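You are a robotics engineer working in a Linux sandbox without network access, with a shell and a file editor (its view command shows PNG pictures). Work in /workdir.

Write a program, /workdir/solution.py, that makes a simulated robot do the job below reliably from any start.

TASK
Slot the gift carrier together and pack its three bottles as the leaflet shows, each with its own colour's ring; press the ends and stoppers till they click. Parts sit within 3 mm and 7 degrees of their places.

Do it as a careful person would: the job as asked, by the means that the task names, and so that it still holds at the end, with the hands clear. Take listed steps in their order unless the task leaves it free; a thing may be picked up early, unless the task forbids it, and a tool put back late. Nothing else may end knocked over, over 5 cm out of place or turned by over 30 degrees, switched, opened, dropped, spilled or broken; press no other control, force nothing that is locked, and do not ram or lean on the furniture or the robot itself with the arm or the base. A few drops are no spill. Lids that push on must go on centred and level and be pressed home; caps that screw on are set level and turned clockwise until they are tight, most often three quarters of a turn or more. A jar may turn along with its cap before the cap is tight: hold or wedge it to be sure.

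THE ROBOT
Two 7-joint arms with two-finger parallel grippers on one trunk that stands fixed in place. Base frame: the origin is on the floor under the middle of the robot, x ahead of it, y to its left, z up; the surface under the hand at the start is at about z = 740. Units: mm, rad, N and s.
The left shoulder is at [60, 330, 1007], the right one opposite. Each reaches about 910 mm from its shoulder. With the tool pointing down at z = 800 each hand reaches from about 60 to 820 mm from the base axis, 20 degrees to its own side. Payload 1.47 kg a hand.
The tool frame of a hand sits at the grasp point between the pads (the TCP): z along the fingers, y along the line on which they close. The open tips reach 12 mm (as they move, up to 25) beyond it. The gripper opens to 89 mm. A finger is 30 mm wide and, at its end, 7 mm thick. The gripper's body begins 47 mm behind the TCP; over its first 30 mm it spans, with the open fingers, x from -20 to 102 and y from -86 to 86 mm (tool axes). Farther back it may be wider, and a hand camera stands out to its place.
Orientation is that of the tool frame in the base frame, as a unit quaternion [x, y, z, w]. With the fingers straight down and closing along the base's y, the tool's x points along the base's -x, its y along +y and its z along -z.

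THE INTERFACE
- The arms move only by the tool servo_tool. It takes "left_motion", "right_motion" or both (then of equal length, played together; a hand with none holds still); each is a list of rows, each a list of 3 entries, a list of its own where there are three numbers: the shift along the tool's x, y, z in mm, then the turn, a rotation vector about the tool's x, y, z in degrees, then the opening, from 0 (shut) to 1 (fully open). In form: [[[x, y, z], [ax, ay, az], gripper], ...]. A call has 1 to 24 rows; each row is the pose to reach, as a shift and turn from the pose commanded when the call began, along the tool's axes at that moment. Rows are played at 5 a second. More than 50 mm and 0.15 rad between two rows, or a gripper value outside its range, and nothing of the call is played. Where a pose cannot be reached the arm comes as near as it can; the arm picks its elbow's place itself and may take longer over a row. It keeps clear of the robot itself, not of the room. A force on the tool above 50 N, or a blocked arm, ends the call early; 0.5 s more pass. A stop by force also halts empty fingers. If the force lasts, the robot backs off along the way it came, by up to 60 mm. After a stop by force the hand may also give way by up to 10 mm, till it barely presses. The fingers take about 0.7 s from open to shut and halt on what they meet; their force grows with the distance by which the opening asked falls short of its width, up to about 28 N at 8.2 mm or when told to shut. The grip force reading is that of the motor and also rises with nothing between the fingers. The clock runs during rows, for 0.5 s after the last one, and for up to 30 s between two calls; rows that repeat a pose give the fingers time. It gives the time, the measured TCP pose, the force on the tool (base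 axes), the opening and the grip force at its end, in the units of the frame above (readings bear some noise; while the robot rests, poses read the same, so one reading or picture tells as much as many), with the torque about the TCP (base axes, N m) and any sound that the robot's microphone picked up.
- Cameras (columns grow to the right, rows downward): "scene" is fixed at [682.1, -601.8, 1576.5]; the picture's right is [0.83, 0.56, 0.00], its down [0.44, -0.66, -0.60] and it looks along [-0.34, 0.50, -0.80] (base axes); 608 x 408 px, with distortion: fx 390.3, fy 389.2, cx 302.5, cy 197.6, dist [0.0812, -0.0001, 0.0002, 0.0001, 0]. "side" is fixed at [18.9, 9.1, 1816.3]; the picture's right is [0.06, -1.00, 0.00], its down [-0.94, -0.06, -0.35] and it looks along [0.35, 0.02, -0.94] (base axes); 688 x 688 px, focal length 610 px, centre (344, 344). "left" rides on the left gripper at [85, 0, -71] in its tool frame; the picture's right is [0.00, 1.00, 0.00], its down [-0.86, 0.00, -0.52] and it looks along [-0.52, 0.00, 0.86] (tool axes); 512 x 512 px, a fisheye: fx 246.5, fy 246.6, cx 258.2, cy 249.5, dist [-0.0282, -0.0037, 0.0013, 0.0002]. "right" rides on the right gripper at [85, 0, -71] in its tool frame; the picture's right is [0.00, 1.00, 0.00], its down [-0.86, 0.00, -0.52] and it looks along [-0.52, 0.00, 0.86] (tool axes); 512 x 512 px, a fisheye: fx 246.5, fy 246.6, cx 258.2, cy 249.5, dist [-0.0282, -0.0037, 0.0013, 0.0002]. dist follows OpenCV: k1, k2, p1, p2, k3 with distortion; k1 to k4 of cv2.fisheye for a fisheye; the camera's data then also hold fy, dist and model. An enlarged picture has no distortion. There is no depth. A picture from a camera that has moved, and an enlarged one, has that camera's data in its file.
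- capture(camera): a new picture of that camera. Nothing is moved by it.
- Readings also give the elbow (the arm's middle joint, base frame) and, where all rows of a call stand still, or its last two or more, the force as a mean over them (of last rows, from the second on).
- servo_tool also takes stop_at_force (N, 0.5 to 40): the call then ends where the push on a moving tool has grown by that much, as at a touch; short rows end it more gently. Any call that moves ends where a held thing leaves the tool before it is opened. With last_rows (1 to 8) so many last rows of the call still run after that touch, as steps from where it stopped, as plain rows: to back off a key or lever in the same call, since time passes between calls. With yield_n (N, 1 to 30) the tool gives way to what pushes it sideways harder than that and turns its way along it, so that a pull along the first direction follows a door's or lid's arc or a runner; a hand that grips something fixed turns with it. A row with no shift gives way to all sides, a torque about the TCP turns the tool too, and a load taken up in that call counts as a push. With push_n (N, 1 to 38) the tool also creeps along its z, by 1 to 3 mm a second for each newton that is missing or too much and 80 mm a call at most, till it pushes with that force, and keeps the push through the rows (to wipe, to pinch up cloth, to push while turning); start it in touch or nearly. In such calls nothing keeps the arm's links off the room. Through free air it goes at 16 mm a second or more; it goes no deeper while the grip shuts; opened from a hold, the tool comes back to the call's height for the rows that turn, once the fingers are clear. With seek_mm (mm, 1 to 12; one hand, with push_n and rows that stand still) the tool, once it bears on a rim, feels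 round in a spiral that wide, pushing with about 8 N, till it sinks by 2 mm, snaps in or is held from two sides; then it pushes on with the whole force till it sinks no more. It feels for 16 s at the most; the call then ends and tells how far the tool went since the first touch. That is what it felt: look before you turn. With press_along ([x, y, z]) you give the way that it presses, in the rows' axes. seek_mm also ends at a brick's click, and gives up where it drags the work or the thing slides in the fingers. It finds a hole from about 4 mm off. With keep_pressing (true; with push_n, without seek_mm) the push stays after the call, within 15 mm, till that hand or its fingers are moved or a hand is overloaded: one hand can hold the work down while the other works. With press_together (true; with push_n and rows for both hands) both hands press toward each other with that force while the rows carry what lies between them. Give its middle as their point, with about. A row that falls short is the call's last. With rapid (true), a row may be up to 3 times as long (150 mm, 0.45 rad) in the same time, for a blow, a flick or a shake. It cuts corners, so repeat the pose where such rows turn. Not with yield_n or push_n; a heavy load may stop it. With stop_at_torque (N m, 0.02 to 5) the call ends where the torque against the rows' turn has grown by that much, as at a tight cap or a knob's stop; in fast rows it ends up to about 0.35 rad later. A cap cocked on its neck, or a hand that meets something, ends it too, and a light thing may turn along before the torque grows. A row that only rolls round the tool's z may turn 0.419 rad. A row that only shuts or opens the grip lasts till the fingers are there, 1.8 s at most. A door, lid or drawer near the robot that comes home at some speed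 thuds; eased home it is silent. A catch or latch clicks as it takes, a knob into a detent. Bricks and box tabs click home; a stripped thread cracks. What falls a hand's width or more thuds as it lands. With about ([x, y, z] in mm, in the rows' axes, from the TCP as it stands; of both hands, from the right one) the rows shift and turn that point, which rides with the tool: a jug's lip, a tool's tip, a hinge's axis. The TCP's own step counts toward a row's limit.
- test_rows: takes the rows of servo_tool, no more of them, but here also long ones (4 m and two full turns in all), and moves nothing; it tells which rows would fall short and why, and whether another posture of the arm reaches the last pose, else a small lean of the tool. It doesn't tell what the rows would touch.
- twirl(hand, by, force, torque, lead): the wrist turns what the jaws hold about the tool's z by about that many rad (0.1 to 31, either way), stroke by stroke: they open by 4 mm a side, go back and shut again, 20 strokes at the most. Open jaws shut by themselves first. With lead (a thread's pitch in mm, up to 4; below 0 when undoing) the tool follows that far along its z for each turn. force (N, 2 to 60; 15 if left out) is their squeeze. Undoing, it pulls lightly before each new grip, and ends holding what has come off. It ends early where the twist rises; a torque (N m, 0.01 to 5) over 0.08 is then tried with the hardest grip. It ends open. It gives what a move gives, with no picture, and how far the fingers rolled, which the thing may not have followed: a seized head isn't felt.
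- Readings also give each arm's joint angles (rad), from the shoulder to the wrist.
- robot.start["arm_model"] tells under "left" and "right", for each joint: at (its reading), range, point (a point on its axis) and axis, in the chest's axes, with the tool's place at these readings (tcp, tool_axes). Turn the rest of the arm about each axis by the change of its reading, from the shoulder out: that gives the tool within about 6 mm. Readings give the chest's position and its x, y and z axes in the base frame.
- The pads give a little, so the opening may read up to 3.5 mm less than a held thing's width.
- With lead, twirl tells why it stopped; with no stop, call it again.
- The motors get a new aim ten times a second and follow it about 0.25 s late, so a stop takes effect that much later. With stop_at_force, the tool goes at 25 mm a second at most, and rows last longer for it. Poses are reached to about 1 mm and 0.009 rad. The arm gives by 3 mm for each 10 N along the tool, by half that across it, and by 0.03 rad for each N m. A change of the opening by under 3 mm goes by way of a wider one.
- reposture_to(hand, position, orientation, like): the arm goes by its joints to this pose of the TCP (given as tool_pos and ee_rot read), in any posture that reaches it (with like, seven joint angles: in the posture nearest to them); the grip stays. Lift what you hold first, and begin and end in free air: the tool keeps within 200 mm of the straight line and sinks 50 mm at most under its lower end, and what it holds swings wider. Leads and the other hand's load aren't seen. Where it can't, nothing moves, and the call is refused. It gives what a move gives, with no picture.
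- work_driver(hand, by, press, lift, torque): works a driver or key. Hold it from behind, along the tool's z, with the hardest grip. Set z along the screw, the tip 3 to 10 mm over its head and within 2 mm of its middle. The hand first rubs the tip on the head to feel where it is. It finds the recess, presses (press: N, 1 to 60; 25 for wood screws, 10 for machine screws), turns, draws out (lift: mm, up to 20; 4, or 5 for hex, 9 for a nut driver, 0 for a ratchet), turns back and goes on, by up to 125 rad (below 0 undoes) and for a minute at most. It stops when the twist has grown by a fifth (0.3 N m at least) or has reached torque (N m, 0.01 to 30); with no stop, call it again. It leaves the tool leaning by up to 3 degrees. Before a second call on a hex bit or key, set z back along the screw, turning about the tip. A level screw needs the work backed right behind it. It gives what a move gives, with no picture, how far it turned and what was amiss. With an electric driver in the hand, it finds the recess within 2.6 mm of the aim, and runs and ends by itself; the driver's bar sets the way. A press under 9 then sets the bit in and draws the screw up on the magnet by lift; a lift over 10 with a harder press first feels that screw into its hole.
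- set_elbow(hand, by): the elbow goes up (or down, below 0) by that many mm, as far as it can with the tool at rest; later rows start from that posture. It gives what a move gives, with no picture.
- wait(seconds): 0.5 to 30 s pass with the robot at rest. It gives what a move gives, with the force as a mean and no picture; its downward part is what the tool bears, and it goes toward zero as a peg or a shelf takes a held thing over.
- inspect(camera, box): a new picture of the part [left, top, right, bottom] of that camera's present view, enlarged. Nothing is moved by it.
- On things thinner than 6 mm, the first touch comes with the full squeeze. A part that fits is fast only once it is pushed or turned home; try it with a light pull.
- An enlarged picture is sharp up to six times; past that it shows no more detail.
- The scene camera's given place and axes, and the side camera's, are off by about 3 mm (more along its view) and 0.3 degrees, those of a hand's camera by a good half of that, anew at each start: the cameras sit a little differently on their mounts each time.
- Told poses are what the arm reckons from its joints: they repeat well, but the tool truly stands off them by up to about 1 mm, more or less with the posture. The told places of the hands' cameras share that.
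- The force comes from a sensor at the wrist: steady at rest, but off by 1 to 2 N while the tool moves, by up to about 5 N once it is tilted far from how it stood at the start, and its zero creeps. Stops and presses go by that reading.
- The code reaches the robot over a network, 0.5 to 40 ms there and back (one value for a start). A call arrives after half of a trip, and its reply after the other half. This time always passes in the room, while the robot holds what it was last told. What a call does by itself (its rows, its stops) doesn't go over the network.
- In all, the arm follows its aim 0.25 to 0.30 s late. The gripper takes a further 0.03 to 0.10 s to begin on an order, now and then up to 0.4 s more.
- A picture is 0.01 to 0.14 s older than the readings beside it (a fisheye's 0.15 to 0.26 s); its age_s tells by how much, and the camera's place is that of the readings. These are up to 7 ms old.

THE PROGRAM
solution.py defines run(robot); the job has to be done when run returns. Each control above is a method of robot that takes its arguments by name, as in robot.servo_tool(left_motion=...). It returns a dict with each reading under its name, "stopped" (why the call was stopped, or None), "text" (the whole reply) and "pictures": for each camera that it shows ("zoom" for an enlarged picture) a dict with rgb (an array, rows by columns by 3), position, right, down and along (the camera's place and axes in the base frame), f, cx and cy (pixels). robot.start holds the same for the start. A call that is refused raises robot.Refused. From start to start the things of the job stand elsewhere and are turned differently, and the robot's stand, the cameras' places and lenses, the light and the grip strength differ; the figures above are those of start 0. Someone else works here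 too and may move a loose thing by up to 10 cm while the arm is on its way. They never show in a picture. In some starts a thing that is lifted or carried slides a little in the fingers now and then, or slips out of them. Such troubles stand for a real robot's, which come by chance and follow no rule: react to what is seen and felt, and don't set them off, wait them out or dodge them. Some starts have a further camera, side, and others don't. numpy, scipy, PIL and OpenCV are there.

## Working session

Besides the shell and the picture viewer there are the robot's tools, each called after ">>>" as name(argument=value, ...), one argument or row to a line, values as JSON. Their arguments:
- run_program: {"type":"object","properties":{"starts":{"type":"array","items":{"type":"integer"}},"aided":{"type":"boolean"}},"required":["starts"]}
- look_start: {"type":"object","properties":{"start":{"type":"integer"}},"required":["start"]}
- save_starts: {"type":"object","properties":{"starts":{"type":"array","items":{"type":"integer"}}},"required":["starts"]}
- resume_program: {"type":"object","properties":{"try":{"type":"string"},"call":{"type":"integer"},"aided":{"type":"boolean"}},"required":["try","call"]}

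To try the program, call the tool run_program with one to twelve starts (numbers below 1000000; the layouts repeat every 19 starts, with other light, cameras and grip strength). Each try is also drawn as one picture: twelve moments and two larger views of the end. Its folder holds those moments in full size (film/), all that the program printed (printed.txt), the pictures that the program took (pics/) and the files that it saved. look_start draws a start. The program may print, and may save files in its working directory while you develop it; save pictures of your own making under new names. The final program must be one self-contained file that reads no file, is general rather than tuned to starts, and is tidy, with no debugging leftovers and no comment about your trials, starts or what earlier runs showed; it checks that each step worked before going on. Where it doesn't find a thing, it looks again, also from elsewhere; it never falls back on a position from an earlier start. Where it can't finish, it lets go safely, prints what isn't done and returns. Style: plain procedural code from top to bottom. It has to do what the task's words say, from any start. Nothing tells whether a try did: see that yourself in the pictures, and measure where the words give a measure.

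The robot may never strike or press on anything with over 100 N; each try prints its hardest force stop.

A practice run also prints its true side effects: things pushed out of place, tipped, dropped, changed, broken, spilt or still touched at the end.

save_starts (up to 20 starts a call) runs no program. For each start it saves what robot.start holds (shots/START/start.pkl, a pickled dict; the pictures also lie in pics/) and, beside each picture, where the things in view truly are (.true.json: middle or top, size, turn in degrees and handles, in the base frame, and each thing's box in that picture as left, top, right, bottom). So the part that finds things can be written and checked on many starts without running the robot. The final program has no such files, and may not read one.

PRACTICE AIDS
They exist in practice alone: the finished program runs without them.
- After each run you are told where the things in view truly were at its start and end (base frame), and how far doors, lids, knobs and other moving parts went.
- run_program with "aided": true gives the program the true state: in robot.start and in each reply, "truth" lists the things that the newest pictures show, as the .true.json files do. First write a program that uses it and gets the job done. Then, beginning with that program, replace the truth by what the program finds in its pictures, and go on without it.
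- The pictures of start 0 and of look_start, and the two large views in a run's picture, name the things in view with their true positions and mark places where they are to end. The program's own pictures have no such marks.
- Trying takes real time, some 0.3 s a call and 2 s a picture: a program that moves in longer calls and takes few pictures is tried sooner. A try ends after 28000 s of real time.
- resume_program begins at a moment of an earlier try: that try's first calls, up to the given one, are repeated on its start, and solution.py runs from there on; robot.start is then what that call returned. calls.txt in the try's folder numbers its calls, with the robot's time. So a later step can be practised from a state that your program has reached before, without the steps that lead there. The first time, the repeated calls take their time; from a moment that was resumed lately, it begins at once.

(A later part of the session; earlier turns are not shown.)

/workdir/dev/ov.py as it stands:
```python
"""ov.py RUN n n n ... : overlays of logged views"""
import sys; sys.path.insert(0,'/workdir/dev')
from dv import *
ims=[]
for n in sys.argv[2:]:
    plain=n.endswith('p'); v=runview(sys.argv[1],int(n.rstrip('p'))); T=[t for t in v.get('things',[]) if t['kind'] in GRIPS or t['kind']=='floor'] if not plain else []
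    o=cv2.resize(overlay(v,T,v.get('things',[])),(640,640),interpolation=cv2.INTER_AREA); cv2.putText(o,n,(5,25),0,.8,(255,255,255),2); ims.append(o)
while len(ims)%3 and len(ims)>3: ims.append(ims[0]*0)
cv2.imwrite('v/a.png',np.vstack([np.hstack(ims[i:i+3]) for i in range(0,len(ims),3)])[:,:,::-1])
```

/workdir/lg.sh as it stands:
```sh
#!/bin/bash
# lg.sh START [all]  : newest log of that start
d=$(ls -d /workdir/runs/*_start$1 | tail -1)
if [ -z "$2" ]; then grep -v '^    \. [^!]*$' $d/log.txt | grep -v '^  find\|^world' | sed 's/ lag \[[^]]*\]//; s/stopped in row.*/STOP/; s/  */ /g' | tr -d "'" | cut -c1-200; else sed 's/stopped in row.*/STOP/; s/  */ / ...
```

```bash
cd /workdir && cat src/g_job.py; python3 dev/ov.py 042_start156 130 135 138 144p
```

```text
# ---------------------------------------------------------------- making room

def tips_below(thing, seat):
    """How far the fingertips reach below the held thing when it is turned as at the seat."""
    seated = dict(thing, pose=seat)
    return max(0.0, height_over_tips(seated, seat @ thing["grip"], thing["width"]) - np.ptp(outline_of(seated)[:, 2]))


def put_down(cell, hand, seat):
    """Sets the held thing down at the seat, by touch, and looks whether it stays there; True if it is let go."""
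    thing = cell["held"][hand]
    above = shift(z=35 + tips_below(thing, seat)) @ seat @ thing["grip"]
    if not (fly(cell, hand, above, descend=False) and move(cell, hand, above, stride=5.0, rest=2, stop_at_force=8)):
        return False
    sight_held(cell, hand, look(cell, hand, outline_of(thing)))
    tip, axes = inverse(thing["grip"])[:3, 3], (turn(z=yaw_of(seat))[:3, :3] * [1, 1, -1]).T
    fall = tips_below(thing, seat)
    if not feel_in(cell, hand, shift(z=11 + fall) @ seat @ thing["grip"], tip, axes, (2.0, 0.6, 4.0, 2.8), 8):
        return False
    height = thing["pose"][2, 3] - seat[2, 3] - fall
    move(cell, hand, shift(z=-height - 3) @ cell["aim"][hand], stride=1.0, stop_at_force=2.5)
    let_go(cell, hand, "loose")
    thing["pose"] = shift(*(thing["pose"] - seat)[:2, 3]) @ seat
    if not sight_thing(cell, thing, [look(cell, hand, outline_of(thing))], 2.0):
        find_again(cell, thing)
    return True


def free_hand(cell, hand, guesses=()):
    """Sets what the hand holds down where it was, or on a free spot; looks for it if it has slipped out."""
    thing = cell["held"][hand]
    if still_held(cell, hand):
        maps, fingers = room_maps(cell), hand_points(thing["width"] + 7)
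        seats = free_spots(cell, thing, of_kind(cell["things"], "floor"))
        seats.insert(3 * (thing["kind"] == "bar"), thing["rested"])
        tools = [shift(z=4 + tips_below(thing, seat)) @ seat @ thing["grip"] for seat in seats]
        seats = [seat for seat, tool in zip(seats, tools) if station_cost(maps, hand, tool, fingers) < np.inf]
        for seat in seats[:4]:
            if still_held(cell, hand) and put_down(cell, hand, seat):
                return
    if not still_held(cell, hand):
        cell["held"][hand] = None
        move(cell, hand, shift(z=40) @ cell["aim"][hand], stride=8.0, stop_at_force=10)
        find_again(cell, thing, [thing["rested"], *guesses])


def set_aside(cell, thing, later=None, floors=()):
    """Moves a thing to a free spot, from which it can go to its place in the later world if one is given.

    False if there is no way to try it.
    """
    drops = [0.0, 8.0, 16.0] if lying_plate(thing) else [0.0]
    spots = free_spots(cell, thing, list(floors) + of_kind(cell["things"], "floor")) if can_take(cell, thing) else []
    for spot in spots:
        plan = plan_move(cell, thing, {"pose": spot, "gate": (35 + drops[-1]) * spot[2, :3], "drops": drops})
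        if plan and later:
            moved = dict(thing, pose=spot)
            others = [other for other in later[0]["things"] if other.get("real", other) is not thing]
            plan = plan_move(dict(later[0], things=others + [moved]), moved, later[1]) and plan
        if plan:
            log('ASIDE', thing["kind"], at(thing), spot[:3, 3], brief(plan))  #dev
            if pick(cell, thing, plan):
                put_down(cell, plan["hand"], plan["seat"])
            return True
    return False


def free_ways(cell, thing, things, lengths):
    """Ways along the thing's axes on which it could slide among the things."""
    maps = room_maps(dict(cell, things=things), [thing])
    for length, angle in product(lengths, range(0, 360, 90)):
        way = turn(z=yaw_of(thing["pose"]) + angle)[:3, 0] * length
        if all(room_on_ground(cell, maps, thing["kind"], shift(*way * part) @ thing["pose"]) >= 0
               for part in spaced(0.15, 1, 6 / length)):
            yield way


def push(cell, thing, plan):
    """Pushes a low thing along with the fingertips; True if it is found after that."""
    hand, cell["opening"][hand], start, way = plan
    log('PUSH', thing["kind"], at(thing), way, hand, start[:3, 3], start[:3, 2])  #dev
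    before, high, force = middle_of(thing)[0], shift(z=90), 16 if thing["kind"] == "floor" else 7
    if not travel(cell, hand, high @ start):
        return False
    if sight_thing(cell, thing, [look(cell, hand, outline_of(thing))], 2.5):
        start = shift(*(middle_of(thing)[0] - before)[:2]) @ start
        if move(cell, hand, shift(z=25) @ start, start, stride=8.0, stop_at_force=5):
            move(cell, hand, shift(*way + 7 * unit(way)) @ start, stride=4.0, stop_at_force=force)
            thing["pose"] = shift(*(cell["aim"][hand] - start)[:3, 3] * [1, 1, 0] - 7 * unit(way)) @ thing["pose"]
        back = shift(*-5 * unit(way)) @ cell["aim"][hand]
        move(cell, hand, back, back, high @ back, stride=8.0, rest=2)
        view = look(cell, hand, outline_of(thing))
        if thing["pose"][2, 2] > 0.998 and sighted(cell, [thing], [view], (5, 5, 0.5, 0.1, 0.1, 4)):
            return True
    return find_carrier(cell) if thing["kind"] == "floor" else find_again(cell, thing)


def push_free(cell, thing):
    """Pushes a low thing that the fingers cannot get round out into the open."""
    plan = (fallen(thing) or thing["kind"] not in ("end", "bottle")) and plan_freeing(cell, thing)
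    log('FREEING', thing["kind"], at(thing), bool(plan))  #dev
    if plan:
        push(cell, thing, plan)


def move_floor(cell):
    """Pushes the floor to where every part can be fitted, after clearing the way."""
    floor = of_kind(cell["things"], "floor")[0]
    fixed = [thing for thing in cell["things"] if thing["kind"] not in GRIPS]
    loose = [thing for thing in cell["things"] if thing["kind"] in GRIPS]
    options = []
    for way in free_ways(cell, floor, fixed, (30, 55, 90)):
        sweep = [dict(floor, pose=shift(*way * part) @ floor["pose"]) for part in (0.3, 0.65, 1)]
        blockers = [thing for thing in loose
                    if min(distance_to_carrier(stage, outline_of(thing)) for stage in sweep) < 12]
        cost = np.linalg.norm(sweep[-1]["pose"][:2, 3] - [470, 20]) + 40 * len(blockers)
        options.append((cost, way, sweep, blockers))
    for _, way, sweep, blockers in sorted(options, key=lambda option: option[0])[:6]:
        rest = [thing for thing in cell["things"] if not any(thing is other for other in blockers + [floor])]
        snags = rehearse(dict(cell, things=rest + sweep[-1:]))
        plan = plan_push(dict(cell, things=rest + [floor]), floor, way)
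        if plan and all(can_place(world, thing["kind"], place) for world, thing, place in snags):
            return set_aside(cell, blockers[0], floors=sweep) if blockers else push(cell, floor, plan)
    return False


def make_room(cell):
    """Moves one thing that would be in the way later on, or out of reach by then; False if there is none."""
    floor = of_kind(cell["things"], "floor")[0]
    loose = sorted((thing for thing in cell["things"] if thing["kind"] in GRIPS and thing["state"] == "loose"),
                   key=lambda thing: distance_to_carrier(floor, outline_of(thing)))
    if loose and distance_to_carrier(floor, outline_of(loose[0])) < 1.5:
        if not set_aside(cell, loose[0]):
            push_free(cell, loose[0])
        return True
    for world, thing, place in rehearse(cell):
        log('SNAG', thing["kind"], at(thing))  #dev
        if not can_place(world, thing["kind"], place):
            for blocker in loose[:4]:
                rest = [other for other in world["things"] if other["real"] is not blocker or other["state"] == "set"]
                if can_place(dict(world, things=rest), thing["kind"], place):
                    set_aside(cell, blocker)
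                    return True
            return len(built_parts(cell)) == 1 and move_floor(cell)
        elif not can_take(world, thing):
            thing = thing["real"]
            if can_take(cell, thing):
                set_aside(cell, thing, (world, place))
                return True
            for blocker in sorted(loose, key=lambda other: np.linalg.norm((other["pose"] - thing["pose"])[:2, 3]))[1:4]:
                if can_take(dict(cell, things=[other for other in cell["things"] if other is not blocker]), thing):
                    set_aside(cell, blocker)
                    return True
    return False


def make_handy(cell, thing, place):
    """Brings a thing that cannot go to its place in one grip to where it can."""
    plan = face_down(thing) and plan_turning(cell, thing)
    if plan:
        log('TURN', at(thing), brief(plan), plan["swings"]["left"][0][2, 3])  #dev
        turn_over(cell, thing, plan)
        return
    if thing["kind"] == "bar" and not fallen(thing) and not can_take(cell, thing):
        rest = [other for other in cell["things"] if other is not thing]
        for way in free_ways(cell, thing, rest, (40, 60, 85, 115)):
            short = dict(thing, pose=shift(*way - 8 * unit(way)) @ thing["pose"])
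            plan = plan_push(cell, thing, way)
            if plan and can_take(dict(cell, things=rest), short):
                push(cell, thing, plan)
                return
    if not set_aside(cell, thing, (cell, place)):
        push_free(cell, thing)


# ---------------------------------------------------------------- the job

def bring_and_fit(cell, hand, plan, seat, gate):
    """Takes the held part to the carrier, fits it and lets go; seat and gate are poses on the floor."""
    thing, floor = cell["held"][hand], of_kind(cell["things"], "floor")[0]
    anchor = anchor_for(cell, thing["kind"], seat)
    if thing["kind"] == "bar":
        return fit_bar(cell, hand, seat, np.sign((inverse(seat) @ gate)[0, 3]))
    done = (fly(cell, hand, floor["pose"] @ gate @ thing["grip"], descend=False)
            and sight_carrier(cell, look(cell, hand, outline_of(floor)), 2.5)
            and move(cell, hand, floor["pose"] @ gate @ thing["grip"])
            and fit_part(cell, hand, anchor, inverse(anchor["seat"]) @ seat, plan["drop"]))
    if done:
        let_go(cell, hand, "set", floor["pose"][:3, :3] @ (gate - seat)[:3, 3] * [1, 1, 0])
        thing.update(seat=seat, pose=anchor["pose"] @ inverse(anchor["seat"]) @ seat)
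    return done


def stays_in_seat(cell, hand, part):
    """Looks at a part that has been let go; where it seems not to be in its seat, looks again from two sides."""
    move(cell, hand, shift(z=40) @ cell["aim"][hand], rest=2)
    view = look(cell, hand, np.r_[outline_of(part), around(middle_of(part)[0], 60)])
    log('   CHECK', in_sight(cell, part, [view]))  #dev
    if sight_carrier(cell, view, 1.0) and seen_in_seat(cell, part, [view]):
        return True
    return seen_in_seat(cell, part, find_carrier(cell))


def try_step(cell, kind, colour, seat):
    """Fetches a part of that kind and colour and fits it at its seat on the floor; True once it is there."""
    plan, thing = plan_step(cell, kind, colour, seat)
    floor = of_kind(cell["things"], "floor")[0]
    if not plan or face_down(thing):
        make_handy(cell, thing, place_on_carrier(cell["things"], kind, seat))
        return False
    log('STEP', colour, kind, seat[:2, 3], brief(plan), round(time.time() - T0))  #dev
    turned, gate = (inverse(floor["pose"]) @ plan[name] for name in ("seat", "gate"))
    hand = plan["hand"]
    cell["tried"].append(plan)
    if not pick(cell, thing, plan):
        return False
    if not bring_and_fit(cell, hand, plan, turned, gate):
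        if cell["held"][hand]:
            free_hand(cell, hand, [floor["pose"] @ turned])
    elif cell["clicked"] or kind == "bar" or stays_in_seat(cell, hand, thing):
        return True
    else:
        find_again(cell, thing)
    if not any(cell["held"].values()):
        find_carrier(cell)
    for other in of_kind(cell["things"], kind, colour):
        offset = outline_of(other) - outline_of(dict(other, pose=floor["pose"] @ turned))
        if other["state"] == "loose" and kind not in CLICKING and np.abs(offset).max() < 2.5:
            other.update(state="set", seat=turned)
            return True
    return False


def build(cell):
    """Works through the steps; gives up on one that fails again and again, or whose part is nowhere."""
    failures = 0
    while cell["steps"] and failures < 8 and not any(cell["held"].values()):
        kind, colour, seat = cell["steps"][0]
        if not any(thing["state"] == "loose" for thing in of_kind(cell["things"], kind, colour)):
            failures += 4
            search_table(cell, [], kind, lost=True)
        elif cell["rearranged"]:
            cell["rearranged"] = cell["clearings"] < 12 and make_room(cell)
            cell["clearings"] += cell["rearranged"]
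        elif try_step(cell, kind, colour, seat):
            failures, cell["tried"], cell["steps"] = 0, [], cell["steps"][1:]
        else:
            failures += 1
        for hand in HANDS:
            if cell["held"][hand]:
                free_hand(cell, hand)


def faults_of_carrier(cell):
    """Looks the carrier over; gives the parts that are not seen in their places, not even from right beside them."""
    views = find_carrier(cell)
    floor, *parts = built_parts(cell)
    faults = [part for part in parts if not views or not seen_in_seat(cell, part, views)]
    for aside in (130, -130):
        if faults:
            views = look_down_at(cell, *carry(floor["pose"], (faults[0]["seat"][0, 3], aside, 0))[:2])
            faults = [part for part in faults if not (in_sight(cell, part, views) and seen_in_seat(cell, part, views))]
            log('FAULTS', [name_of(part) for part in faults])  #dev
    return faults


def leave(cell):
    """Lowers whatever is still in a hand where it came from, lets go, and takes the hands away."""
    for hand in HANDS:
        thing = cell["held"][hand]
        if thing:
            fly(cell, hand, shift(*(thing["rested"] - thing["pose"])[:2, 3]) @ cell["aim"][hand], descend=False)
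            fall = outline_of(thing)[:, 2].min() - TABLE
            move(cell, hand, shift(z=-fall) @ cell["aim"][hand], stride=5.0, stop_at_force=3)
            let_go(cell, hand, "loose")
        park(cell, hand)


def run(robot):
    cell = new_cell(robot)
    try:
        survey(cell)
        for floor in of_kind(cell["things"], "floor"):
            floor["pose"] = floor["pose"] @ turn(z=180 * (floor["pose"][1, 0] < 0))
            build(cell)
        for part in [] if cell["steps"] else faults_of_carrier(cell):
            print("Not seen in its place:", name_of(part))
    except (robot.Refused, ValueError, IndexError) as trouble:
        print("Cannot go on:", trouble)
        import traceback; log('EXC', traceback.format_exc())  #dev
    if cell["steps"]:
        print("Not done:", ", ".join(name_of({"kind": kind, "colour": colour}) for kind, colour, _ in cell["steps"]))
    leave(cell)
    log('END', time.time() - T0)  #dev
```

View /workdir/v/a.png

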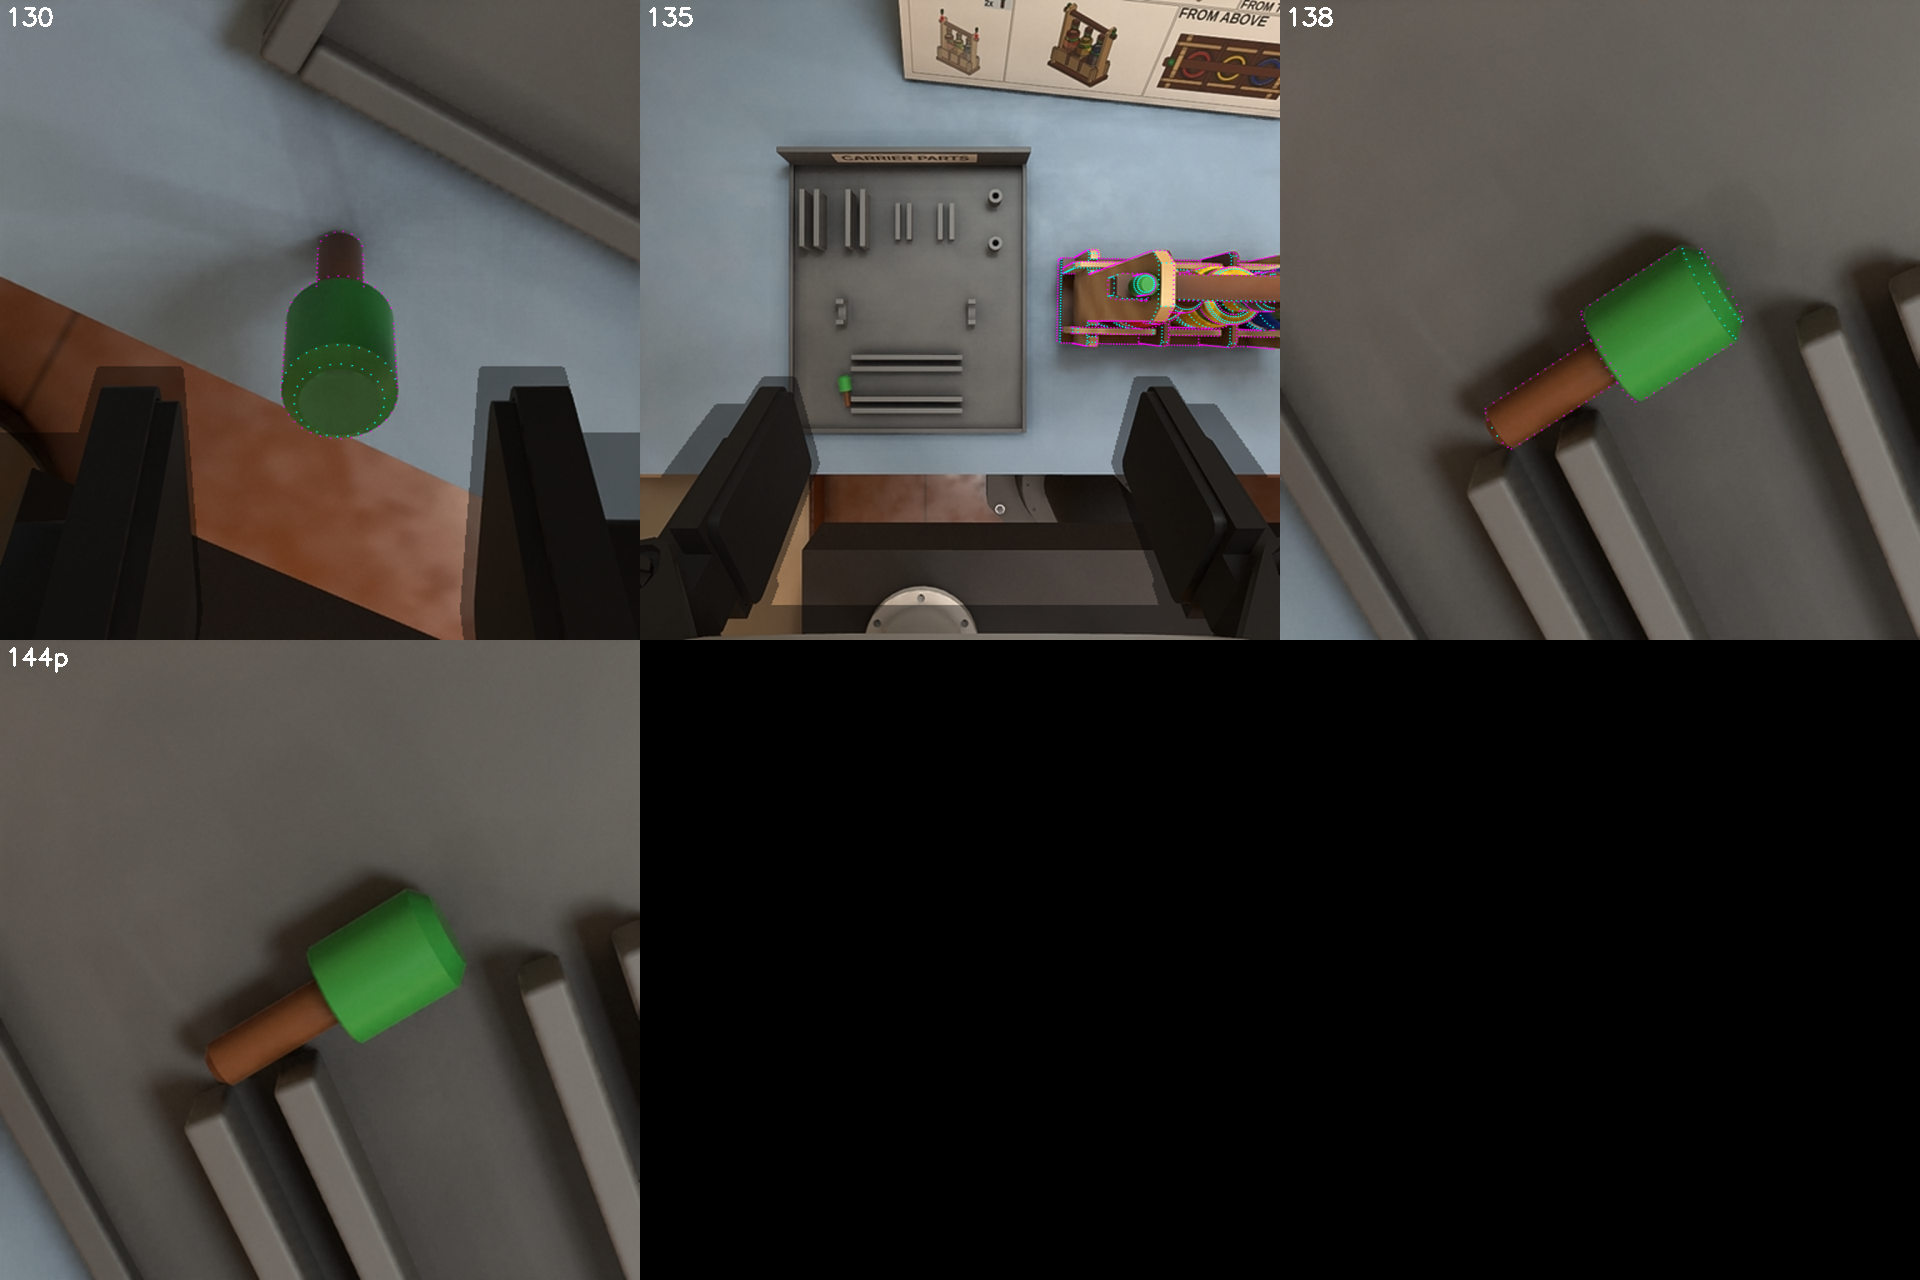

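```bash
cd /workdir && ./lg.sh 156 all | grep -n "thud" ; ./lg.sh 156 all | sed -n '/STEP green peg \[-106/,/PUSH/p' | head -50; cat src/e_move.py
```

```text
566: . 847 l n24 [413.1 338.5 963.8] lag [-387.3 29.4 63.3 -0. -0.3 -75.6] F [-0.2 -0.8 -0.1] w 0.0 g 22.7 ! heard: thud STOP
STEP green peg [-106.6 0. ] left tilt 0 at [ 0. 0. 23.] turn 30 open 29.0 drop 11.5 cost 6.3 1103
 . 836 l n13 [272. 450. 940.4] lag [-0.1 0.1 -0.4 0.4 -0. -0. ] F [ 0.4 0.7 -0.1] w 28.9 g 0.2
 see v129 peg 1 met 0.88 share 0.94 (273.2,451.0,739.6) [ 1.1 0.8 -0.3 -0. 0. 0. ] err [ 0.2 -0. -0.9]
 . 838 l n8 [272.4 451.2 814.2] lag [-0.5 -0.6 -0.6 0.4 -0. -0. ] F [ 0.2 0.6 -0.1] w 28.9 g 0.0
 see v130 peg 1 met 0.89 share 0.69 (273.1,451.0,739.8) [-0. -0. 0.2 0. 0. 0. ] err [ 0.1 -0. -0.7]
 . 840 l n5 force=7 [272.7 451. 788.5] lag [-0.3 -0.3 -0.7 -0.2 0.1 -0. ] F [0.2 0.5 0.1] w 28.9 g 0.0
 . 841 l n4 [272.6 451. 788.5] lag [-0.4 -0.3 -0.7 -0.2 0.1 -0. ] F [0.2 0.5 0.1] w 12.7 g 27.8
 . 843 l n7 force=20 [273.1 451.5 816.6] lag [ 0.4 -0.4 -0.6 -0.1 0.1 -0. ] F [ 0.5 0.6 -0.3] w 12.7 g 27.7
 . 847 l n24 [413.1 338.5 963.8] lag [-387.3 29.4 63.3 -0. -0.3 -75.6] F [-0.2 -0.8 -0.1] w 0.0 g 22.7 ! heard: thud STOP
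 . 849 l n6 force=10 [ 411.8 341.8 1004.2] lag [-2.1 -2.8 -0.4 0. 0.1 -0.4] F [0.2 0.3 0. ] w 0.0 g 23.4
 . 852 l n10 [ 431. 158.6 1105.7] lag [-1. -3.5 -1.2 -0. -0. -0.3] F [0.1 0.5 0.1] w 88.7 g 0.1
 . 855 l n11 [ 338.4 432.7 1130.1] lag [-1.6 -2.7 -0.1 -0.1 0.3 -0.1] F [ 0.2 0.5 -0.2] w 88.7 g 0.0
 . 859 r n15 [ 431.1 -24.7 1105.1] lag [-1.3 -0.2 -0.6 -0.1 0.3 -0. ] F [-0.4 0.3 0.1] w 88.7 g 0.0
 CARRIER [0.62 0.62 0.38 0.37 0.25 0.28 0.22] (438.0,65.6,740.1,89.0)
 . 865 r n15 [ 339.8 -450. 1130.3] lag [-0.2 0. -0.3 0. 0.2 -0.2] F [-0.2 0.3 -0.2] w 88.7 g 0.0
 . 868 l n8 [ 472.9 400.3 1105.2] lag [-0.8 -1.8 -0.5 -0.1 0.2 -0.1] F [0.3 0.7 0. ] w 88.7 g 0.0
 . 870 l n7 [ 383.2 279.7 1105. ] lag [-0.6 -1.2 -0.2 -0.1 0.3 -0.1] F [0.4 0.7 0.2] w 88.7 g 0.2
 see v135 peg 1 met 0.09 share 0.00 (271.1,450.5,742.8) [-2. 0.6 3. -0. -0. 0. ] err [-69.9 39.5 7.3] tilt 90
 find green peg [2.91F, 2.74F, 2.40, 1.28] [(323.6,409.0,752.5,L90.0)]
FOUND peg [(323.6,409.0,752.5,L90.0)err [-1. -0.3 0.5] tilt 90] truth [([341.0, 411.0, 752.0], 98.0, 90), ([439.0, 172.0, 943.0], -59.0, 0)]
 . 873 l n7 [ 431.2 156.3 1105.3] lag [-0.5 -0.7 -0.4 0. 0.1 -0.1] F [ 0.4 0.5 -0.2] w 88.7 g 0.2
 . 876 l n11 [ 339.8 431. 1130.2] lag [-0.2 -1. -0.2 0. 0. 0.1] F [0.2 0.5 0.1] w 88.7 g 0.0
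 . 880 r n15 [ 431.1 -23.7 1105. ] lag [-0.7 -0.7 -0.2 0. 0.1 -0.1] F [-0.2 0.4 0.4] w 88.7 g 0.0
 CARRIER [0.65 0.65 0.41 0.39 0.28 0.28 0.26] (437.5,65.1,740.3,89.0)
SNAG peg (323.6,409.0,752.5,L90.0)
FREEING peg (323.6,409.0,752.5,L90.0) True
PUSH peg (323.6,409.0,752.5,L90.0) [ 8.15 18.26 0. ] left [338.92 381.22 780.76] [ 0. 0. -1.]


# ---------------------------------------------------------------- moving
# The cell is a dict of all that is known: the robot, its last reply, the things and each hand's state.

WIDEST = 88.8


def call(cell, control, **arguments):
    reply = getattr(cell["robot"], control)(**arguments)
    cell["reply"].update(reply)
    return reply


def tool_pose(cell, hand):
    pose = shift(*cell["reply"][hand + "_tool_pos"])
    pose[:3, :3] = Rotation.from_quat(cell["reply"][hand + "_ee_rot"]).as_matrix()
    return pose


def grip_width(cell, hand):
    return cell["reply"][hand + "_grip_width"]


def holds_width(cell, hand, width):
    return -3.8 < grip_width(cell, hand) - width < 2.5


def still_held(cell, hand):
    return holds_width(cell, hand, cell["held"][hand]["width"])


def follow_hand(cell, hand):
    held = cell["held"][hand]
    if held:
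        held["pose"] = tool_pose(cell, hand) @ inverse(held["grip"])


def play(cell, hand, poses, **limits):
    """Sends the poses as rows; True if the tool got to the last one."""
    opening = float(np.clip(cell["opening"][hand] / WIDEST, 0, 1))
    for first in range(0, len(poses), 24):
        back, batch = inverse(cell["aim"][hand]), poses[first:first + 24]
        rows = [[six[:3].tolist(), six[3:].tolist(), opening] for six in (untwist(back @ pose) for pose in batch)]
        reply = call(cell, "servo_tool", **{hand + "_motion": rows}, **limits)
        cell["clicked"] |= "snap" in reply["text"] or "click" in reply["text"]
        follow_hand(cell, hand)
        lag = untwist(inverse(batch[-1]) @ tool_pose(cell, hand))
        logcall(cell, hand, rows, limits, lag)  #dev
        if reply["stopped"] or "push_n" in limits or np.linalg.norm(lag[:3]) > 12 or np.linalg.norm(lag[3:]) > 4:
            cell["aim"][hand] = tool_pose(cell, hand)
            return False
        at_rest = first + 24 >= len(poses) and not limits
        cell["aim"][hand] = batch[-1] @ twist(0.25 * at_rest * lag)
    return True


def along_path(start, waypoints, stride):
    """Evenly spaced poses from the start through the waypoints."""
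    corners = [start] + list(waypoints)
    steps = [untwist(inverse(first) @ second) for first, second in zip(corners, corners[1:])]
    marks = np.cumsum([0] + [max(np.linalg.norm(step[:3]) / stride, np.linalg.norm(step[3:]) / 7.5, 1e-6)
                             for step in steps])
    poses = []
    for mark in np.linspace(0, marks[-1], int(marks[-1]) + 2)[1:]:
        index = min(np.searchsorted(marks, mark), len(steps)) - 1
        poses.append(corners[index] @ twist(steps[index] * (mark - marks[index]) / (marks[index + 1] - marks[index])))
    return poses


def move(cell, hand, *waypoints, stride=25.0, rest=1, **limits):
    poses = along_path(cell["aim"][hand], waypoints, stride)
    return play(cell, hand, poses + poses[-1:] * rest, **limits)


def set_fingers(cell, hand, opening):
    cell["opening"][hand] = opening
    play(cell, hand, [cell["aim"][hand]] * 4)


def riding_points(cell, hand):
    held = cell["held"][hand]
    if held:
        return loaded_points(held)
    return hand_points(round(grip_width(cell, hand) / 10) * 10.0, round(cell["opening"][hand] / 10) * 10.0)[::2]


def raise_elbow(cell, hand):
    sag = arm_joints(hand, tool_pose(cell, hand))[1][2] - cell["reply"][hand + "_elbow"][2]
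    if sag > 15:
        call(cell, "set_elbow", hand=hand, by=float(sag))
        log('   elbow', hand, round(sag), cell["reply"][hand + "_elbow"])  #dev


def fly(cell, hand, goal, descend=True):
    """Takes the hand up, over everything and down to the goal; True if it got there."""
    maps = room_maps(cell)
    for _ in range(2):
        roll = OUTWARD[hand] * np.degrees(cell["reply"][hand + "_joint angles"][6])
        poses = route(maps, hand, cell["aim"][hand], goal, riding_points(cell, hand), roll)
        if not poses:
            log('   NO ROUTE', hand, goal[:3, 3])  #dev
            return False
        rise = along_path(cell["aim"][hand], poses[:1], 35.0)
        if poses[0][2, 3] > cell["aim"][hand][2, 3] + 3:
            rise += rise[-1:]
        over = along_path(poses[0], poses[1:], 40.0)
        there = poses[-1][2, 3] < goal[2, 3] + 5
        if play(cell, hand, rise + over + [goal if there else poses[-1]] * 2):
            raise_elbow(cell, hand)
            return there or not descend or move(cell, hand, goal, rest=2)
        if cell["held"][hand] and not still_held(cell, hand):
            break
        raise_elbow(cell, hand)
    return False


def park(cell, hand):
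    aside = min(cell["table"][3] - 215, 430) if hand == "left" else -450
    if not cell["parked"][hand]:
        cell["parked"][hand] = fly(cell, hand, tool_over((340, aside, 1130), 0))


def travel(cell, hand, goal, descend=True):
    park(cell, HANDS[hand == "left"])
    cell["parked"][hand] = False
    return fly(cell, hand, goal, descend)


# ---------------------------------------------------------------- looking

MOUNT = shift(85, 0, -71.2) @ turn(y=-31.17) @ turn(z=90)
WIDE_BOX = [116, 110, 396, 390]


def view_of(cell, hand, picture):
    tool = tool_pose(cell, hand)
    view = {"rgb": picture["rgb"].astype(np.float32), "hand": hand, "tool": tool, "pose": tool @ cell["mount"][hand],
            "focal": np.array([picture["f"], picture.get("fy", picture["f"])]), "table": cell["tint"].get(hand),
            "centre": np.array([picture["cx"], picture["cy"]]), "dist": picture.get("dist", [0, 0]),
            "model": picture.get("model"), "clear": np.ones(picture["rgb"].shape[:2], bool)}
    keepview(view, grip_width(cell, hand))  #dev
    gripper = np.delete(hand_solids(grip_width(cell, hand)), [3, 4, 5], 0)
    return mask_out(view, gripper, tool, 0.3 if hand in cell["trued"] else 2.5)


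def look(cell, hand, points=None):
    """An enlarged picture from the hand's camera: of the points, or else of all before it."""
    box_ = WIDE_BOX
    if points is not None:
        lens = dict(cell["lens"][hand], pose=tool_pose(cell, hand) @ cell["mount"][hand])
        pixels = np.clip(project(lens, points), 60, 450)
        middle, half = (pixels.min(0) + pixels.max(0)) / 2, np.clip(np.ptp(pixels, axis=0).max() / 2 + 10, 45, 150)
        middle = np.clip(middle, 60 + half, 450 - half)
        box_ = [int(value) for value in (*(middle - half), *(middle + half))]
    return view_of(cell, hand, call(cell, "inspect", camera=hand, box=box_)["pictures"]["zoom"])


def around(point, radius):
    return point + radius * np.r_[np.eye(3)[:2], -np.eye(3)[:2]]


def outline_of(thing):
    return carry(thing["pose"], LOADS[thing["kind"]])


def look_down_at(cell, x, y, heading=0.0):
    hand = "left" if y > 0 else "right"
    camera = tool_over((0, 0, 0), heading, 31)
    goal = shift(*(np.array([max(x, 420), y, 1210]) - carry(camera, MOUNT[:3, 3]))) @ camera
    while arm_joints(hand, goal)[2] < 30 and goal[0, 3] > 440:
        goal = shift(-15, 0.02 * (SHOULDER[hand][1] - y)) @ goal
    cell["opening"][hand] = WIDEST
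    return [look(cell, hand)] if travel(cell, hand, goal) else []


def true_camera(cell, hand, floor):
    """Finds how the camera really sits on the hand, from pictures of the floor taken all round."""
    offset = (floor["pose"][:3, 3] - SHOULDER[hand]) * [1, 1, 0]
    spot = SHOULDER[hand] + unit(offset) * min(np.linalg.norm(offset), 600)
    maps, views, cell["opening"][hand] = room_maps(cell), [], WIDEST
    for roll in (115, 0, -115):
        high = tool_over((*spot[:2], 1060), bearing_from(hand, spot) + roll)
        low = at_height(high, max(830, height_needed(maps, hand, high, hand_points(WIDEST))))
        if travel(cell, hand, high):
            views.append(look(cell, hand, outline_of(floor)))
            if low[2, 3] < 1010 and move(cell, hand, low, stride=40.0, rest=2):
                views.append(look(cell, hand, outline_of(floor)))
    if len(views) > 2:
        others = [thing for thing in cell["things"] if thing is not floor]
        seen = dict(floor, base=TABLE)
        measure([seen], views, others, (4, 4, 0.5, 0.1, 0.1, 1.5))
        cell["mount"][hand] = true_mount(cell["mount"][hand], views, [seen], others)
        cell["trued"].append(hand)
        log('  mount', hand, untwist(inverse(MOUNT) @ cell["mount"][hand]), at(seen), [round(v["tool"][2, 3]) for v in views])  #dev
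    return views


def search_table(cell, views, only=None, lost=False):
    """Finds what is missing in the views, and looks from further places while anything still is."""
    near, _, right, left = cell["table"]
    for depth, heading, columns, leeway in ((None, 0, 0, 0), (280, 0, 4, 0), (130, 35, 5, 0), (420, -35, 5, 0.3)):
        for y in np.linspace(left - 270, right + 190, columns):
            views += look_down_at(cell, near + depth, y, heading)
        views[:] = [dict(view, pose=view["tool"] @ cell["mount"][view["hand"]]) for view in views]
        if views:
            find_things(views, cell["table"], cell["things"], only, lost or columns > 0, leeway)
        if not [lack for lack in missing_from(cell["things"]) if only in (None, lack[0])]:
            return True
    return False


def survey(cell):
    """Learns where the table and the things are, and how the cameras sit."""
    wide = []
    for hand in HANDS:
        move(cell, hand, at_height(cell["aim"][hand], max(cell["aim"][hand][2, 3], 1060)))
    for hand in HANDS:
        fly(cell, hand, tool_over((400, OUTWARD[hand] * 215, 1105), 0, 31))
        wide.append(view_of(cell, hand, call(cell, "capture", camera=hand)["pictures"][hand]))
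        cell["lens"][hand] = wide[-1]
        wide[-1]["table"] = cell["tint"][hand] = table_colour(wide[-1:])
    near, _, right, left = cell["table"] = table_extent(wide)
    log('table', cell["table"], cell["tint"])  #dev
    views = []
    columns = np.linspace(left - 290, right + 210, 4)
    for column, depth in ((0, 120), (0, 380), (1, 380), (1, 120), (3, 120), (3, 380), (2, 380), (2, 120)):
        views += look_down_at(cell, near + depth, columns[column])
    for hand in HANDS:
        own = [view for view in views + wide if view["hand"] == hand]
        cell["tint"][hand] = table_colour(own)
        for view in own:
            view["table"] = cell["tint"][hand]
    find_things(views, cell["table"], cell["things"])
    if not missing_from(cell["things"]) or search_table(cell, views, "floor"):
        tall = [lack for lack in missing_from(cell["things"]) if lack[0] in ("end", "bottle")]
        cell["unseen"] = 965.0 if tall else 800.0
        for hand in HANDS[::-1]:
            views += true_camera(cell, hand, of_kind(cell["things"], "floor")[0])
    cell["things"], cell["unseen"] = of_kind(cell["things"], "leaflet"), 965.0
    complete = search_table(cell, views)
    cell["unseen"] = TABLE
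    log('world', [(t["kind"], at(t)) for t in cell["things"] if t["kind"] not in ROUND])  #dev
    return complete


def new_cell(robot):
    cell = {"robot": robot, "reply": dict(robot.start), "things": [], "unseen": 1000.0, "clicked": False, "trued": [],
            "lens": {}, "tint": {}, "mount": dict.fromkeys(HANDS, MOUNT), "held": dict.fromkeys(HANDS),
            "opening": dict.fromkeys(HANDS, 0.0), "parked": dict.fromkeys(HANDS, False),
            "steps": carrier_steps(), "tried": [], "rearranged": True, "clearings": 0}
    cell["aim"] = {hand: tool_pose(cell, hand) for hand in HANDS}
    cell["table"] = np.array([200.0, 890.0, -750.0, max(530.0, cell["aim"]["left"][1, 3] + 125)])
    return cell
```

```bash
cd /workdir && ./lg.sh 159 | grep -v "^ see\|^ CHECK" | awk '/^STEP|^ASIDE|^PUSH|^SNAG|FOUND|REGRIP|bar /{if(n)print "   (" n " feels)"; n=0; print; next} /feel/{n++; next}' | cut -c1-150; ./lg.sh 165 | tail -50
```

```text
ASIDE bar (607.7,76.8,756.7,176.9) [575.24 488.1 740. ] left tilt 0 at [0. 0. 2.] turn 180 open 32.0 drop 0.0 cost 4.9
 held v25 bar [1.08 1.01 1.03 0.87 1. ] [ 0. -0. -0.1 0. -0.1 0. ] err [ 0.9 0.1 -0.2]
   (1 feels)
SNAG side (471.5,316.1,746.0,82.7)
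ASIDE bottle (516.9,-15.2,740.7) [ 560.6 -254.58 746. ] right tilt 0 at [ 0. 0. 131.] turn 30 open 42.0 drop 0.0 cost 4.0
   (1 feels)
SNAG side (471.5,316.1,746.0,82.7)
PUSH floor (626.7,14.8,740.2,90.0) [-55. 0.03 0. ] left [690.9 14.8 772.43] [ 0.24 -0. -0.97]
STEP light end [94.5 0. ] left tilt 0 at [ 0. 0. 174.] turn 0 open 17.0 drop 0.0 cost 8.1 557
   (1 feels)
STEP light end [-94.5 0. ] left tilt 0 at [ 0. 0. 174.] turn 0 open 25.0 drop 0.0 cost 6.4 600
   (2 feels)
STEP light side [ 0. 31.] left tilt 0 at [-23. 0. 24.] turn 0 open 22.0 drop 0.0 cost 5.9 643
   (1 feels)
STEP light side [ 0. -31.] left tilt 0 at [-23. 0. 24.] turn 0 open 22.0 drop 0.0 cost 6.0 683
   (1 feels)
STEP dark divider [31.25 0. ] left tilt 0 at [ 0. 0. 24.] turn 0 open 22.0 drop 0.0 cost 5.1 727
   (1 feels)
STEP dark divider [-31.25 0. ] left tilt 0 at [ 0. 0. 24.] turn 0 open 22.0 drop 0.0 cost 5.2 758
   (1 feels)
STEP red bottle [62.4 0. ] right tilt 14 at [ 0. 0. 131.] turn 15 open 42.0 drop 0.0 cost 6.9 790
   (1 feels)
STEP blue bottle [-62.4 0. ] right tilt 27 at [ 0. 0. 131.] turn 15 open 42.0 drop 0.0 cost 10.6 833
   (1 feels)
STEP yellow bottle [0. 0.] right tilt 0 at [ 0. 0. 131.] turn 0 open 42.0 drop 0.0 cost 5.3 869
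   (1 feels)
STEP red ring [62.4 0. ] right tilt 14 at [7. 0. 5.] turn 285 open 62.0 drop 5.0 cost 8.7 910
   (1 feels)
STEP yellow ring [0. 0.] right tilt 0 at [0. 0. 2.] turn 270 open 62.0 drop 5.0 cost 6.7 944
   (1 feels)
STEP blue ring [-62.4 0. ] right tilt 14 at [7. 0. 5.] turn 75 open 62.0 drop 5.0 cost 9.2 986
   (1 feels)
STEP dark stopper [62.4 0. ] right tilt 0 at [ 0. 0. 14.] turn 15 open 43.5 drop 0.0 cost 7.4 1022
   (1 feels)
STEP dark stopper [0. 0.] right tilt 14 at [ 7. 0. 17.] turn 60 open 43.5 drop 0.0 cost 8.5 1056
   (1 feels)
STEP dark stopper [-62.4 0. ] right tilt 14 at [ 7. 0. 17.] turn 0 open 43.5 drop 0.0 cost 11.9 1084
   (1 feels)
STEP dark bar [0. 0.] left tilt 0 at [-30. 0. 2.] turn 0 open 32.0 drop None cost 4.5 1115
 held v122 bar [1.09 1.02 1.04 1. 1.01] [-0. 0.1 0.1 -0. 0. 0.1] err [-0.4 -0.7 0.2]
 held v123 bar [1.09 1.02 1.04 1.01 1.01] [-0. 0. 0.1 -0. -0. 0. ] err [ 0.7 -0.9 0.3]
   (1 feels)
 bar out -123.5 False
 REGRIP left tilt 0 at [62. 0. 2.] turn 0 open 30.0 drop None cost 0.6
 bar seen out -124.2
   (5 feels)
 bar out -0.1 True
 REGRIP left tilt 0 at [-54. 0. 2.] turn 0 open 30.0 drop None cost 0.5
 bar seen out -0.79
STEP green peg [106.6 0. ] left tilt 14 at [ 7. 0. 26.] turn 345 open 29.0 drop 11.5 cost 8.6 1197
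   (1 feels)
STEP green peg [-106.6 0. ] right tilt -27 at [-9. 0. 30.] turn 285 open 29.0 drop 11.5 cost 15.0 1227
   (20 feels)
STEP green peg [-106.6 0. ] right tilt -27 at [-9. 0. 30.] turn 0 open 29.0 drop 11.5 cost 12.5 1406
   (20 feels)
STEP green peg [-106.6 0. ] right tilt -14 at [-7. 0. 26.] turn 345 open 21.0 drop 11.5 cost 11.1 1540
   (21 feels)
STEP green peg [-106.6 0. ] right tilt -14 at [-7. 0. 26.] turn 0 open 29.0 drop 11.5 cost 12.1 1744
   (17 feels)
STEP green peg [-106.6 0. ] right tilt -14 at [-7. 0. 26.] turn 30 open 29.0 drop 11.5 cost 12.5 1981
 see v121 peg 1 met 0.91 share 1.00 (623.9,364.9,738.7) [ 0.5 0.6 -0.3 0. 0. -0. ] err [-0.1 0.9 -1.8]
 see v122 peg 1 met 0.93 share 0.93 (623.8,365.0,739.0) [-0.1 0.1 0.2 0. 0. -0. ] err [-0.2 1. -1.5]
 see v124 floor 17 met 0.91 share 1.00 (384.4,52.2,740.3,33.0) [-0.6 -0.2 0.1 -0.1 0. -0.1] err [ 0.4 -0.8 0.3]
 see v125 floor 17 met 1.01 share 1.00 (384.8,52.2,740.1,33.2) [ 0.3 -0.2 0. -0. 0. 0.2] err [ 0.8 -0.8 0.1]
 see v125 bar 1 met 1.03 share 0.92 (385.3,52.8,932.1,33.2) [ 0.1 0.1 -0. 0. 0. 0. ] err [ 1.3 -0.2 0.1]
 held v125 peg [0.95 0.89 0.88 0.41 0.84] [-0.1 0.1 -0. 0. 0. -0. ] err [ 0.7 -0. -0.3]
 . 813 l n6 force=3.0 [474.9 111.4 989.9] F [-1. -0.5 0.4] w 12.7 g 26.9 ! STOP
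 feel [0. 0.] [ 0.54 -0.26 -0.13]
 feel [-0.5 0.25] [-0.36 0.55 4.47]
 home? 11.7 False
 CHECK True
 see v126 floor 18 met 0.86 share 1.00 (384.9,52.7,739.9,32.9) [ 0.3 0.3 -0.2 -0.1 0.1 -0.3] err [ 0.9 -0.3 -0.1]
 see v126 peg 1 met 0.92 share 0.89 (475.1,111.5,925.7) [ 0.1 -0. -0.1 0. 0. 0. ] err [ 1.1 0.5 -0.8]
STEP green peg [-106.6 0. ] left tilt 0 at [ 0. 0. 23.] turn 0 open 29.0 drop 11.5 cost 6.8 1104
 see v127 peg 1 met 0.89 share 0.95 (422.0,339.3,744.7) [ 1. -0.2 -0.3 -0. 0. 0. ] err [ 0. -0.7 -1.8]
 see v128 peg 1 met 0.89 share 0.91 (422.1,339.6,745.2) [0. 0.3 0.5 0. 0. 0. ] err [ 0.1 -0.4 -1.3]
 see v130 floor 18 met 0.90 share 1.00 (384.3,53.5,740.4,32.9) [-0. 1. 0.4 -0. -0. 0. ] err [0.3 0.5 0.4]
 see v131 floor 18 met 0.93 share 1.00 (384.4,53.6,740.4,32.9) [ 0.1 -0. 0.3 -0. -0.1 -0. ] err [0.4 0.6 0.4]
 see v131 bar 1 met 0.96 share 0.81 (384.4,53.8,932.4,32.9) [-0.3 0.1 -0.1 -0. -0. -0.1] err [ 0.4 -0.2 0.4]
 held v131 peg [0.92 0.85 0.83 0.48 0.79] [-0.2 0. -0.1 0. -0. -0. ] err [ 1.2 -0.1 -1. ] tilt 1
 . 851 l n6 force=3.0 [294.2 -5.1 991.1] F [-1.2 -0.4 0.8] w 12.7 g 27.0 ! STOP
 feel [0. 0.] [ 0.91 0.24 -1.32]
 feel [-0.5 0. ] [-0.79 0.01 4.88]
 home? 11.3 False
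 CHECK True
 see v132 floor 19 met 0.90 share 1.00 (384.0,53.8,740.4,32.8) [-0.3 0.5 0.2 0. 0. -0.1] err [-0. 0.8 0.4]
 see v132 peg 1 met 0.97 share 0.92 (294.8,-3.7,926.4) [-0.1 0. 0. -0. -0. 0. ] err [-0.2 0.3 -0.1]
 elbow left 32 [-88.0, 382.1, 1260.2]
 CARRIER [0.54 0.53 0.16 0.15 0.16 0.32 0.11] (384.6,53.1,740.8,32.9)
 see v134 end 1 met 0.65 share 0.71 (305.6,2.1,746.0,-57.0) [ 0. 0.5 0.2 0.1 -0.1 0.1] err [1.3 0.1 1. ]
 see v134 end 1 met 0.76 share 0.79 (463.4,104.1,746.8,-57.2) [-0. -0.7 1. 0.1 0.2 -0. ] err [ 0.3 -0.2 1.8]
 see v134 divider 1 met 0.27 share 0.77 (410.5,70.2,774.7,-57.1) [-0.2 -0.2 0.4 0. -0. 0. ] err [-0.5 0.2 0.7]
 see v134 divider 1 met 0.41 share 0.82 (357.8,36.9,774.5,-57.0) [-0.9 -0. 0.3 -0. -0. 0.1] err [-0.2 -0.1 0.5]
 see v134 side 1 met 0.68 share 0.92 (367.9,78.0,764.3,32.7) [-0.5 -1.1 0.1 0.1 -0. -0.1] err [ 0.9 -2.1 0.3]
 see v134 side 1 met 0.91 share 0.96 (401.6,27.4,764.1,32.8) [ 0.3 0.1 -0.2 0.1 0. -0.1] err [0.6 0.4 0.1]
 see v134 bottle 1 met 0.57 share 0.81 (436.9,87.4,757.0) [ 0.1 0.4 0.2 -0.1 0. 0. ] err [ 0.8 -0.4 1. ]
 see v134 bottle 1 met 0.49 share 0.78 (385.4,53.8,756.9) [ 0.8 -0.2 0.2 0. 0.1 -0. ] err [ 0.4 -1. 0.9]
 see v134 bottle 1 met 0.50 share 0.69 (333.1,19.6,756.7,L0.5) [ 0.5 -0.2 0.1 -0. 0.1 -0. ] err [ 0.5 -0.9 0.7]
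 see v134 ring 1 met 0.64 share 1.00 (436.5,85.5,864.5) [-1.2 -1. -0.3 -0. -0. -0. ] err [ 0.5 -0.5 0.5] tilt 4
 see v134 ring 1 met 0.54 share 1.00 (383.9,55.0,865.5) [-0.8 1.2 0.9 0. -0. -0. ] err [-0.1 0.1 1.5] tilt 3
 see v134 ring 1 met 0.67 share 0.76 (333.2,19.0,864.5) [-0. -0.7 -0.2 0. -0. 0. ] err [ 1.3 -0. 0.5] tilt 2
 see v134 stopper 1 met 0.64 share 0.76 (436.3,86.1,894.1) [-1. -0.5 -0.7 0. -0. 0. ] 
 see v134 stopper 1 met 0.51 share 0.92 (333.1,20.1,894.5,L0.4) [-0.1 -0.1 -0.1 -0. -0. 0. ] 
 see v134 stopper 1 met 0.60 share 0.66 (385.0,53.6,895.2) [ 0.3 -0.2 0.5 -0. -0. -0. ] 
 see v134 peg 1 met 0.83 share 0.92 (295.0,-3.9,926.7) [-0.2 -0.3 0.1 0. -0. 0. ] err [0. 0.1 0.2]
 see v134 peg 1 met 0.75 share 0.80 (474.4,111.2,927.2) [-0.3 -0.3 0.4 0. -0. -0. ] err [0.3 0.2 0.7]
 see v134 bar 1 met 0.72 share 0.96 (385.3,53.4,934.8,32.7) [ 0.4 -0.5 2.1 0. -0.1 -0.2] err [ 1.2 -0.6 2.8]
FAULTS [divider]
FAULTS [divider]
END 1170.8792567253113
```

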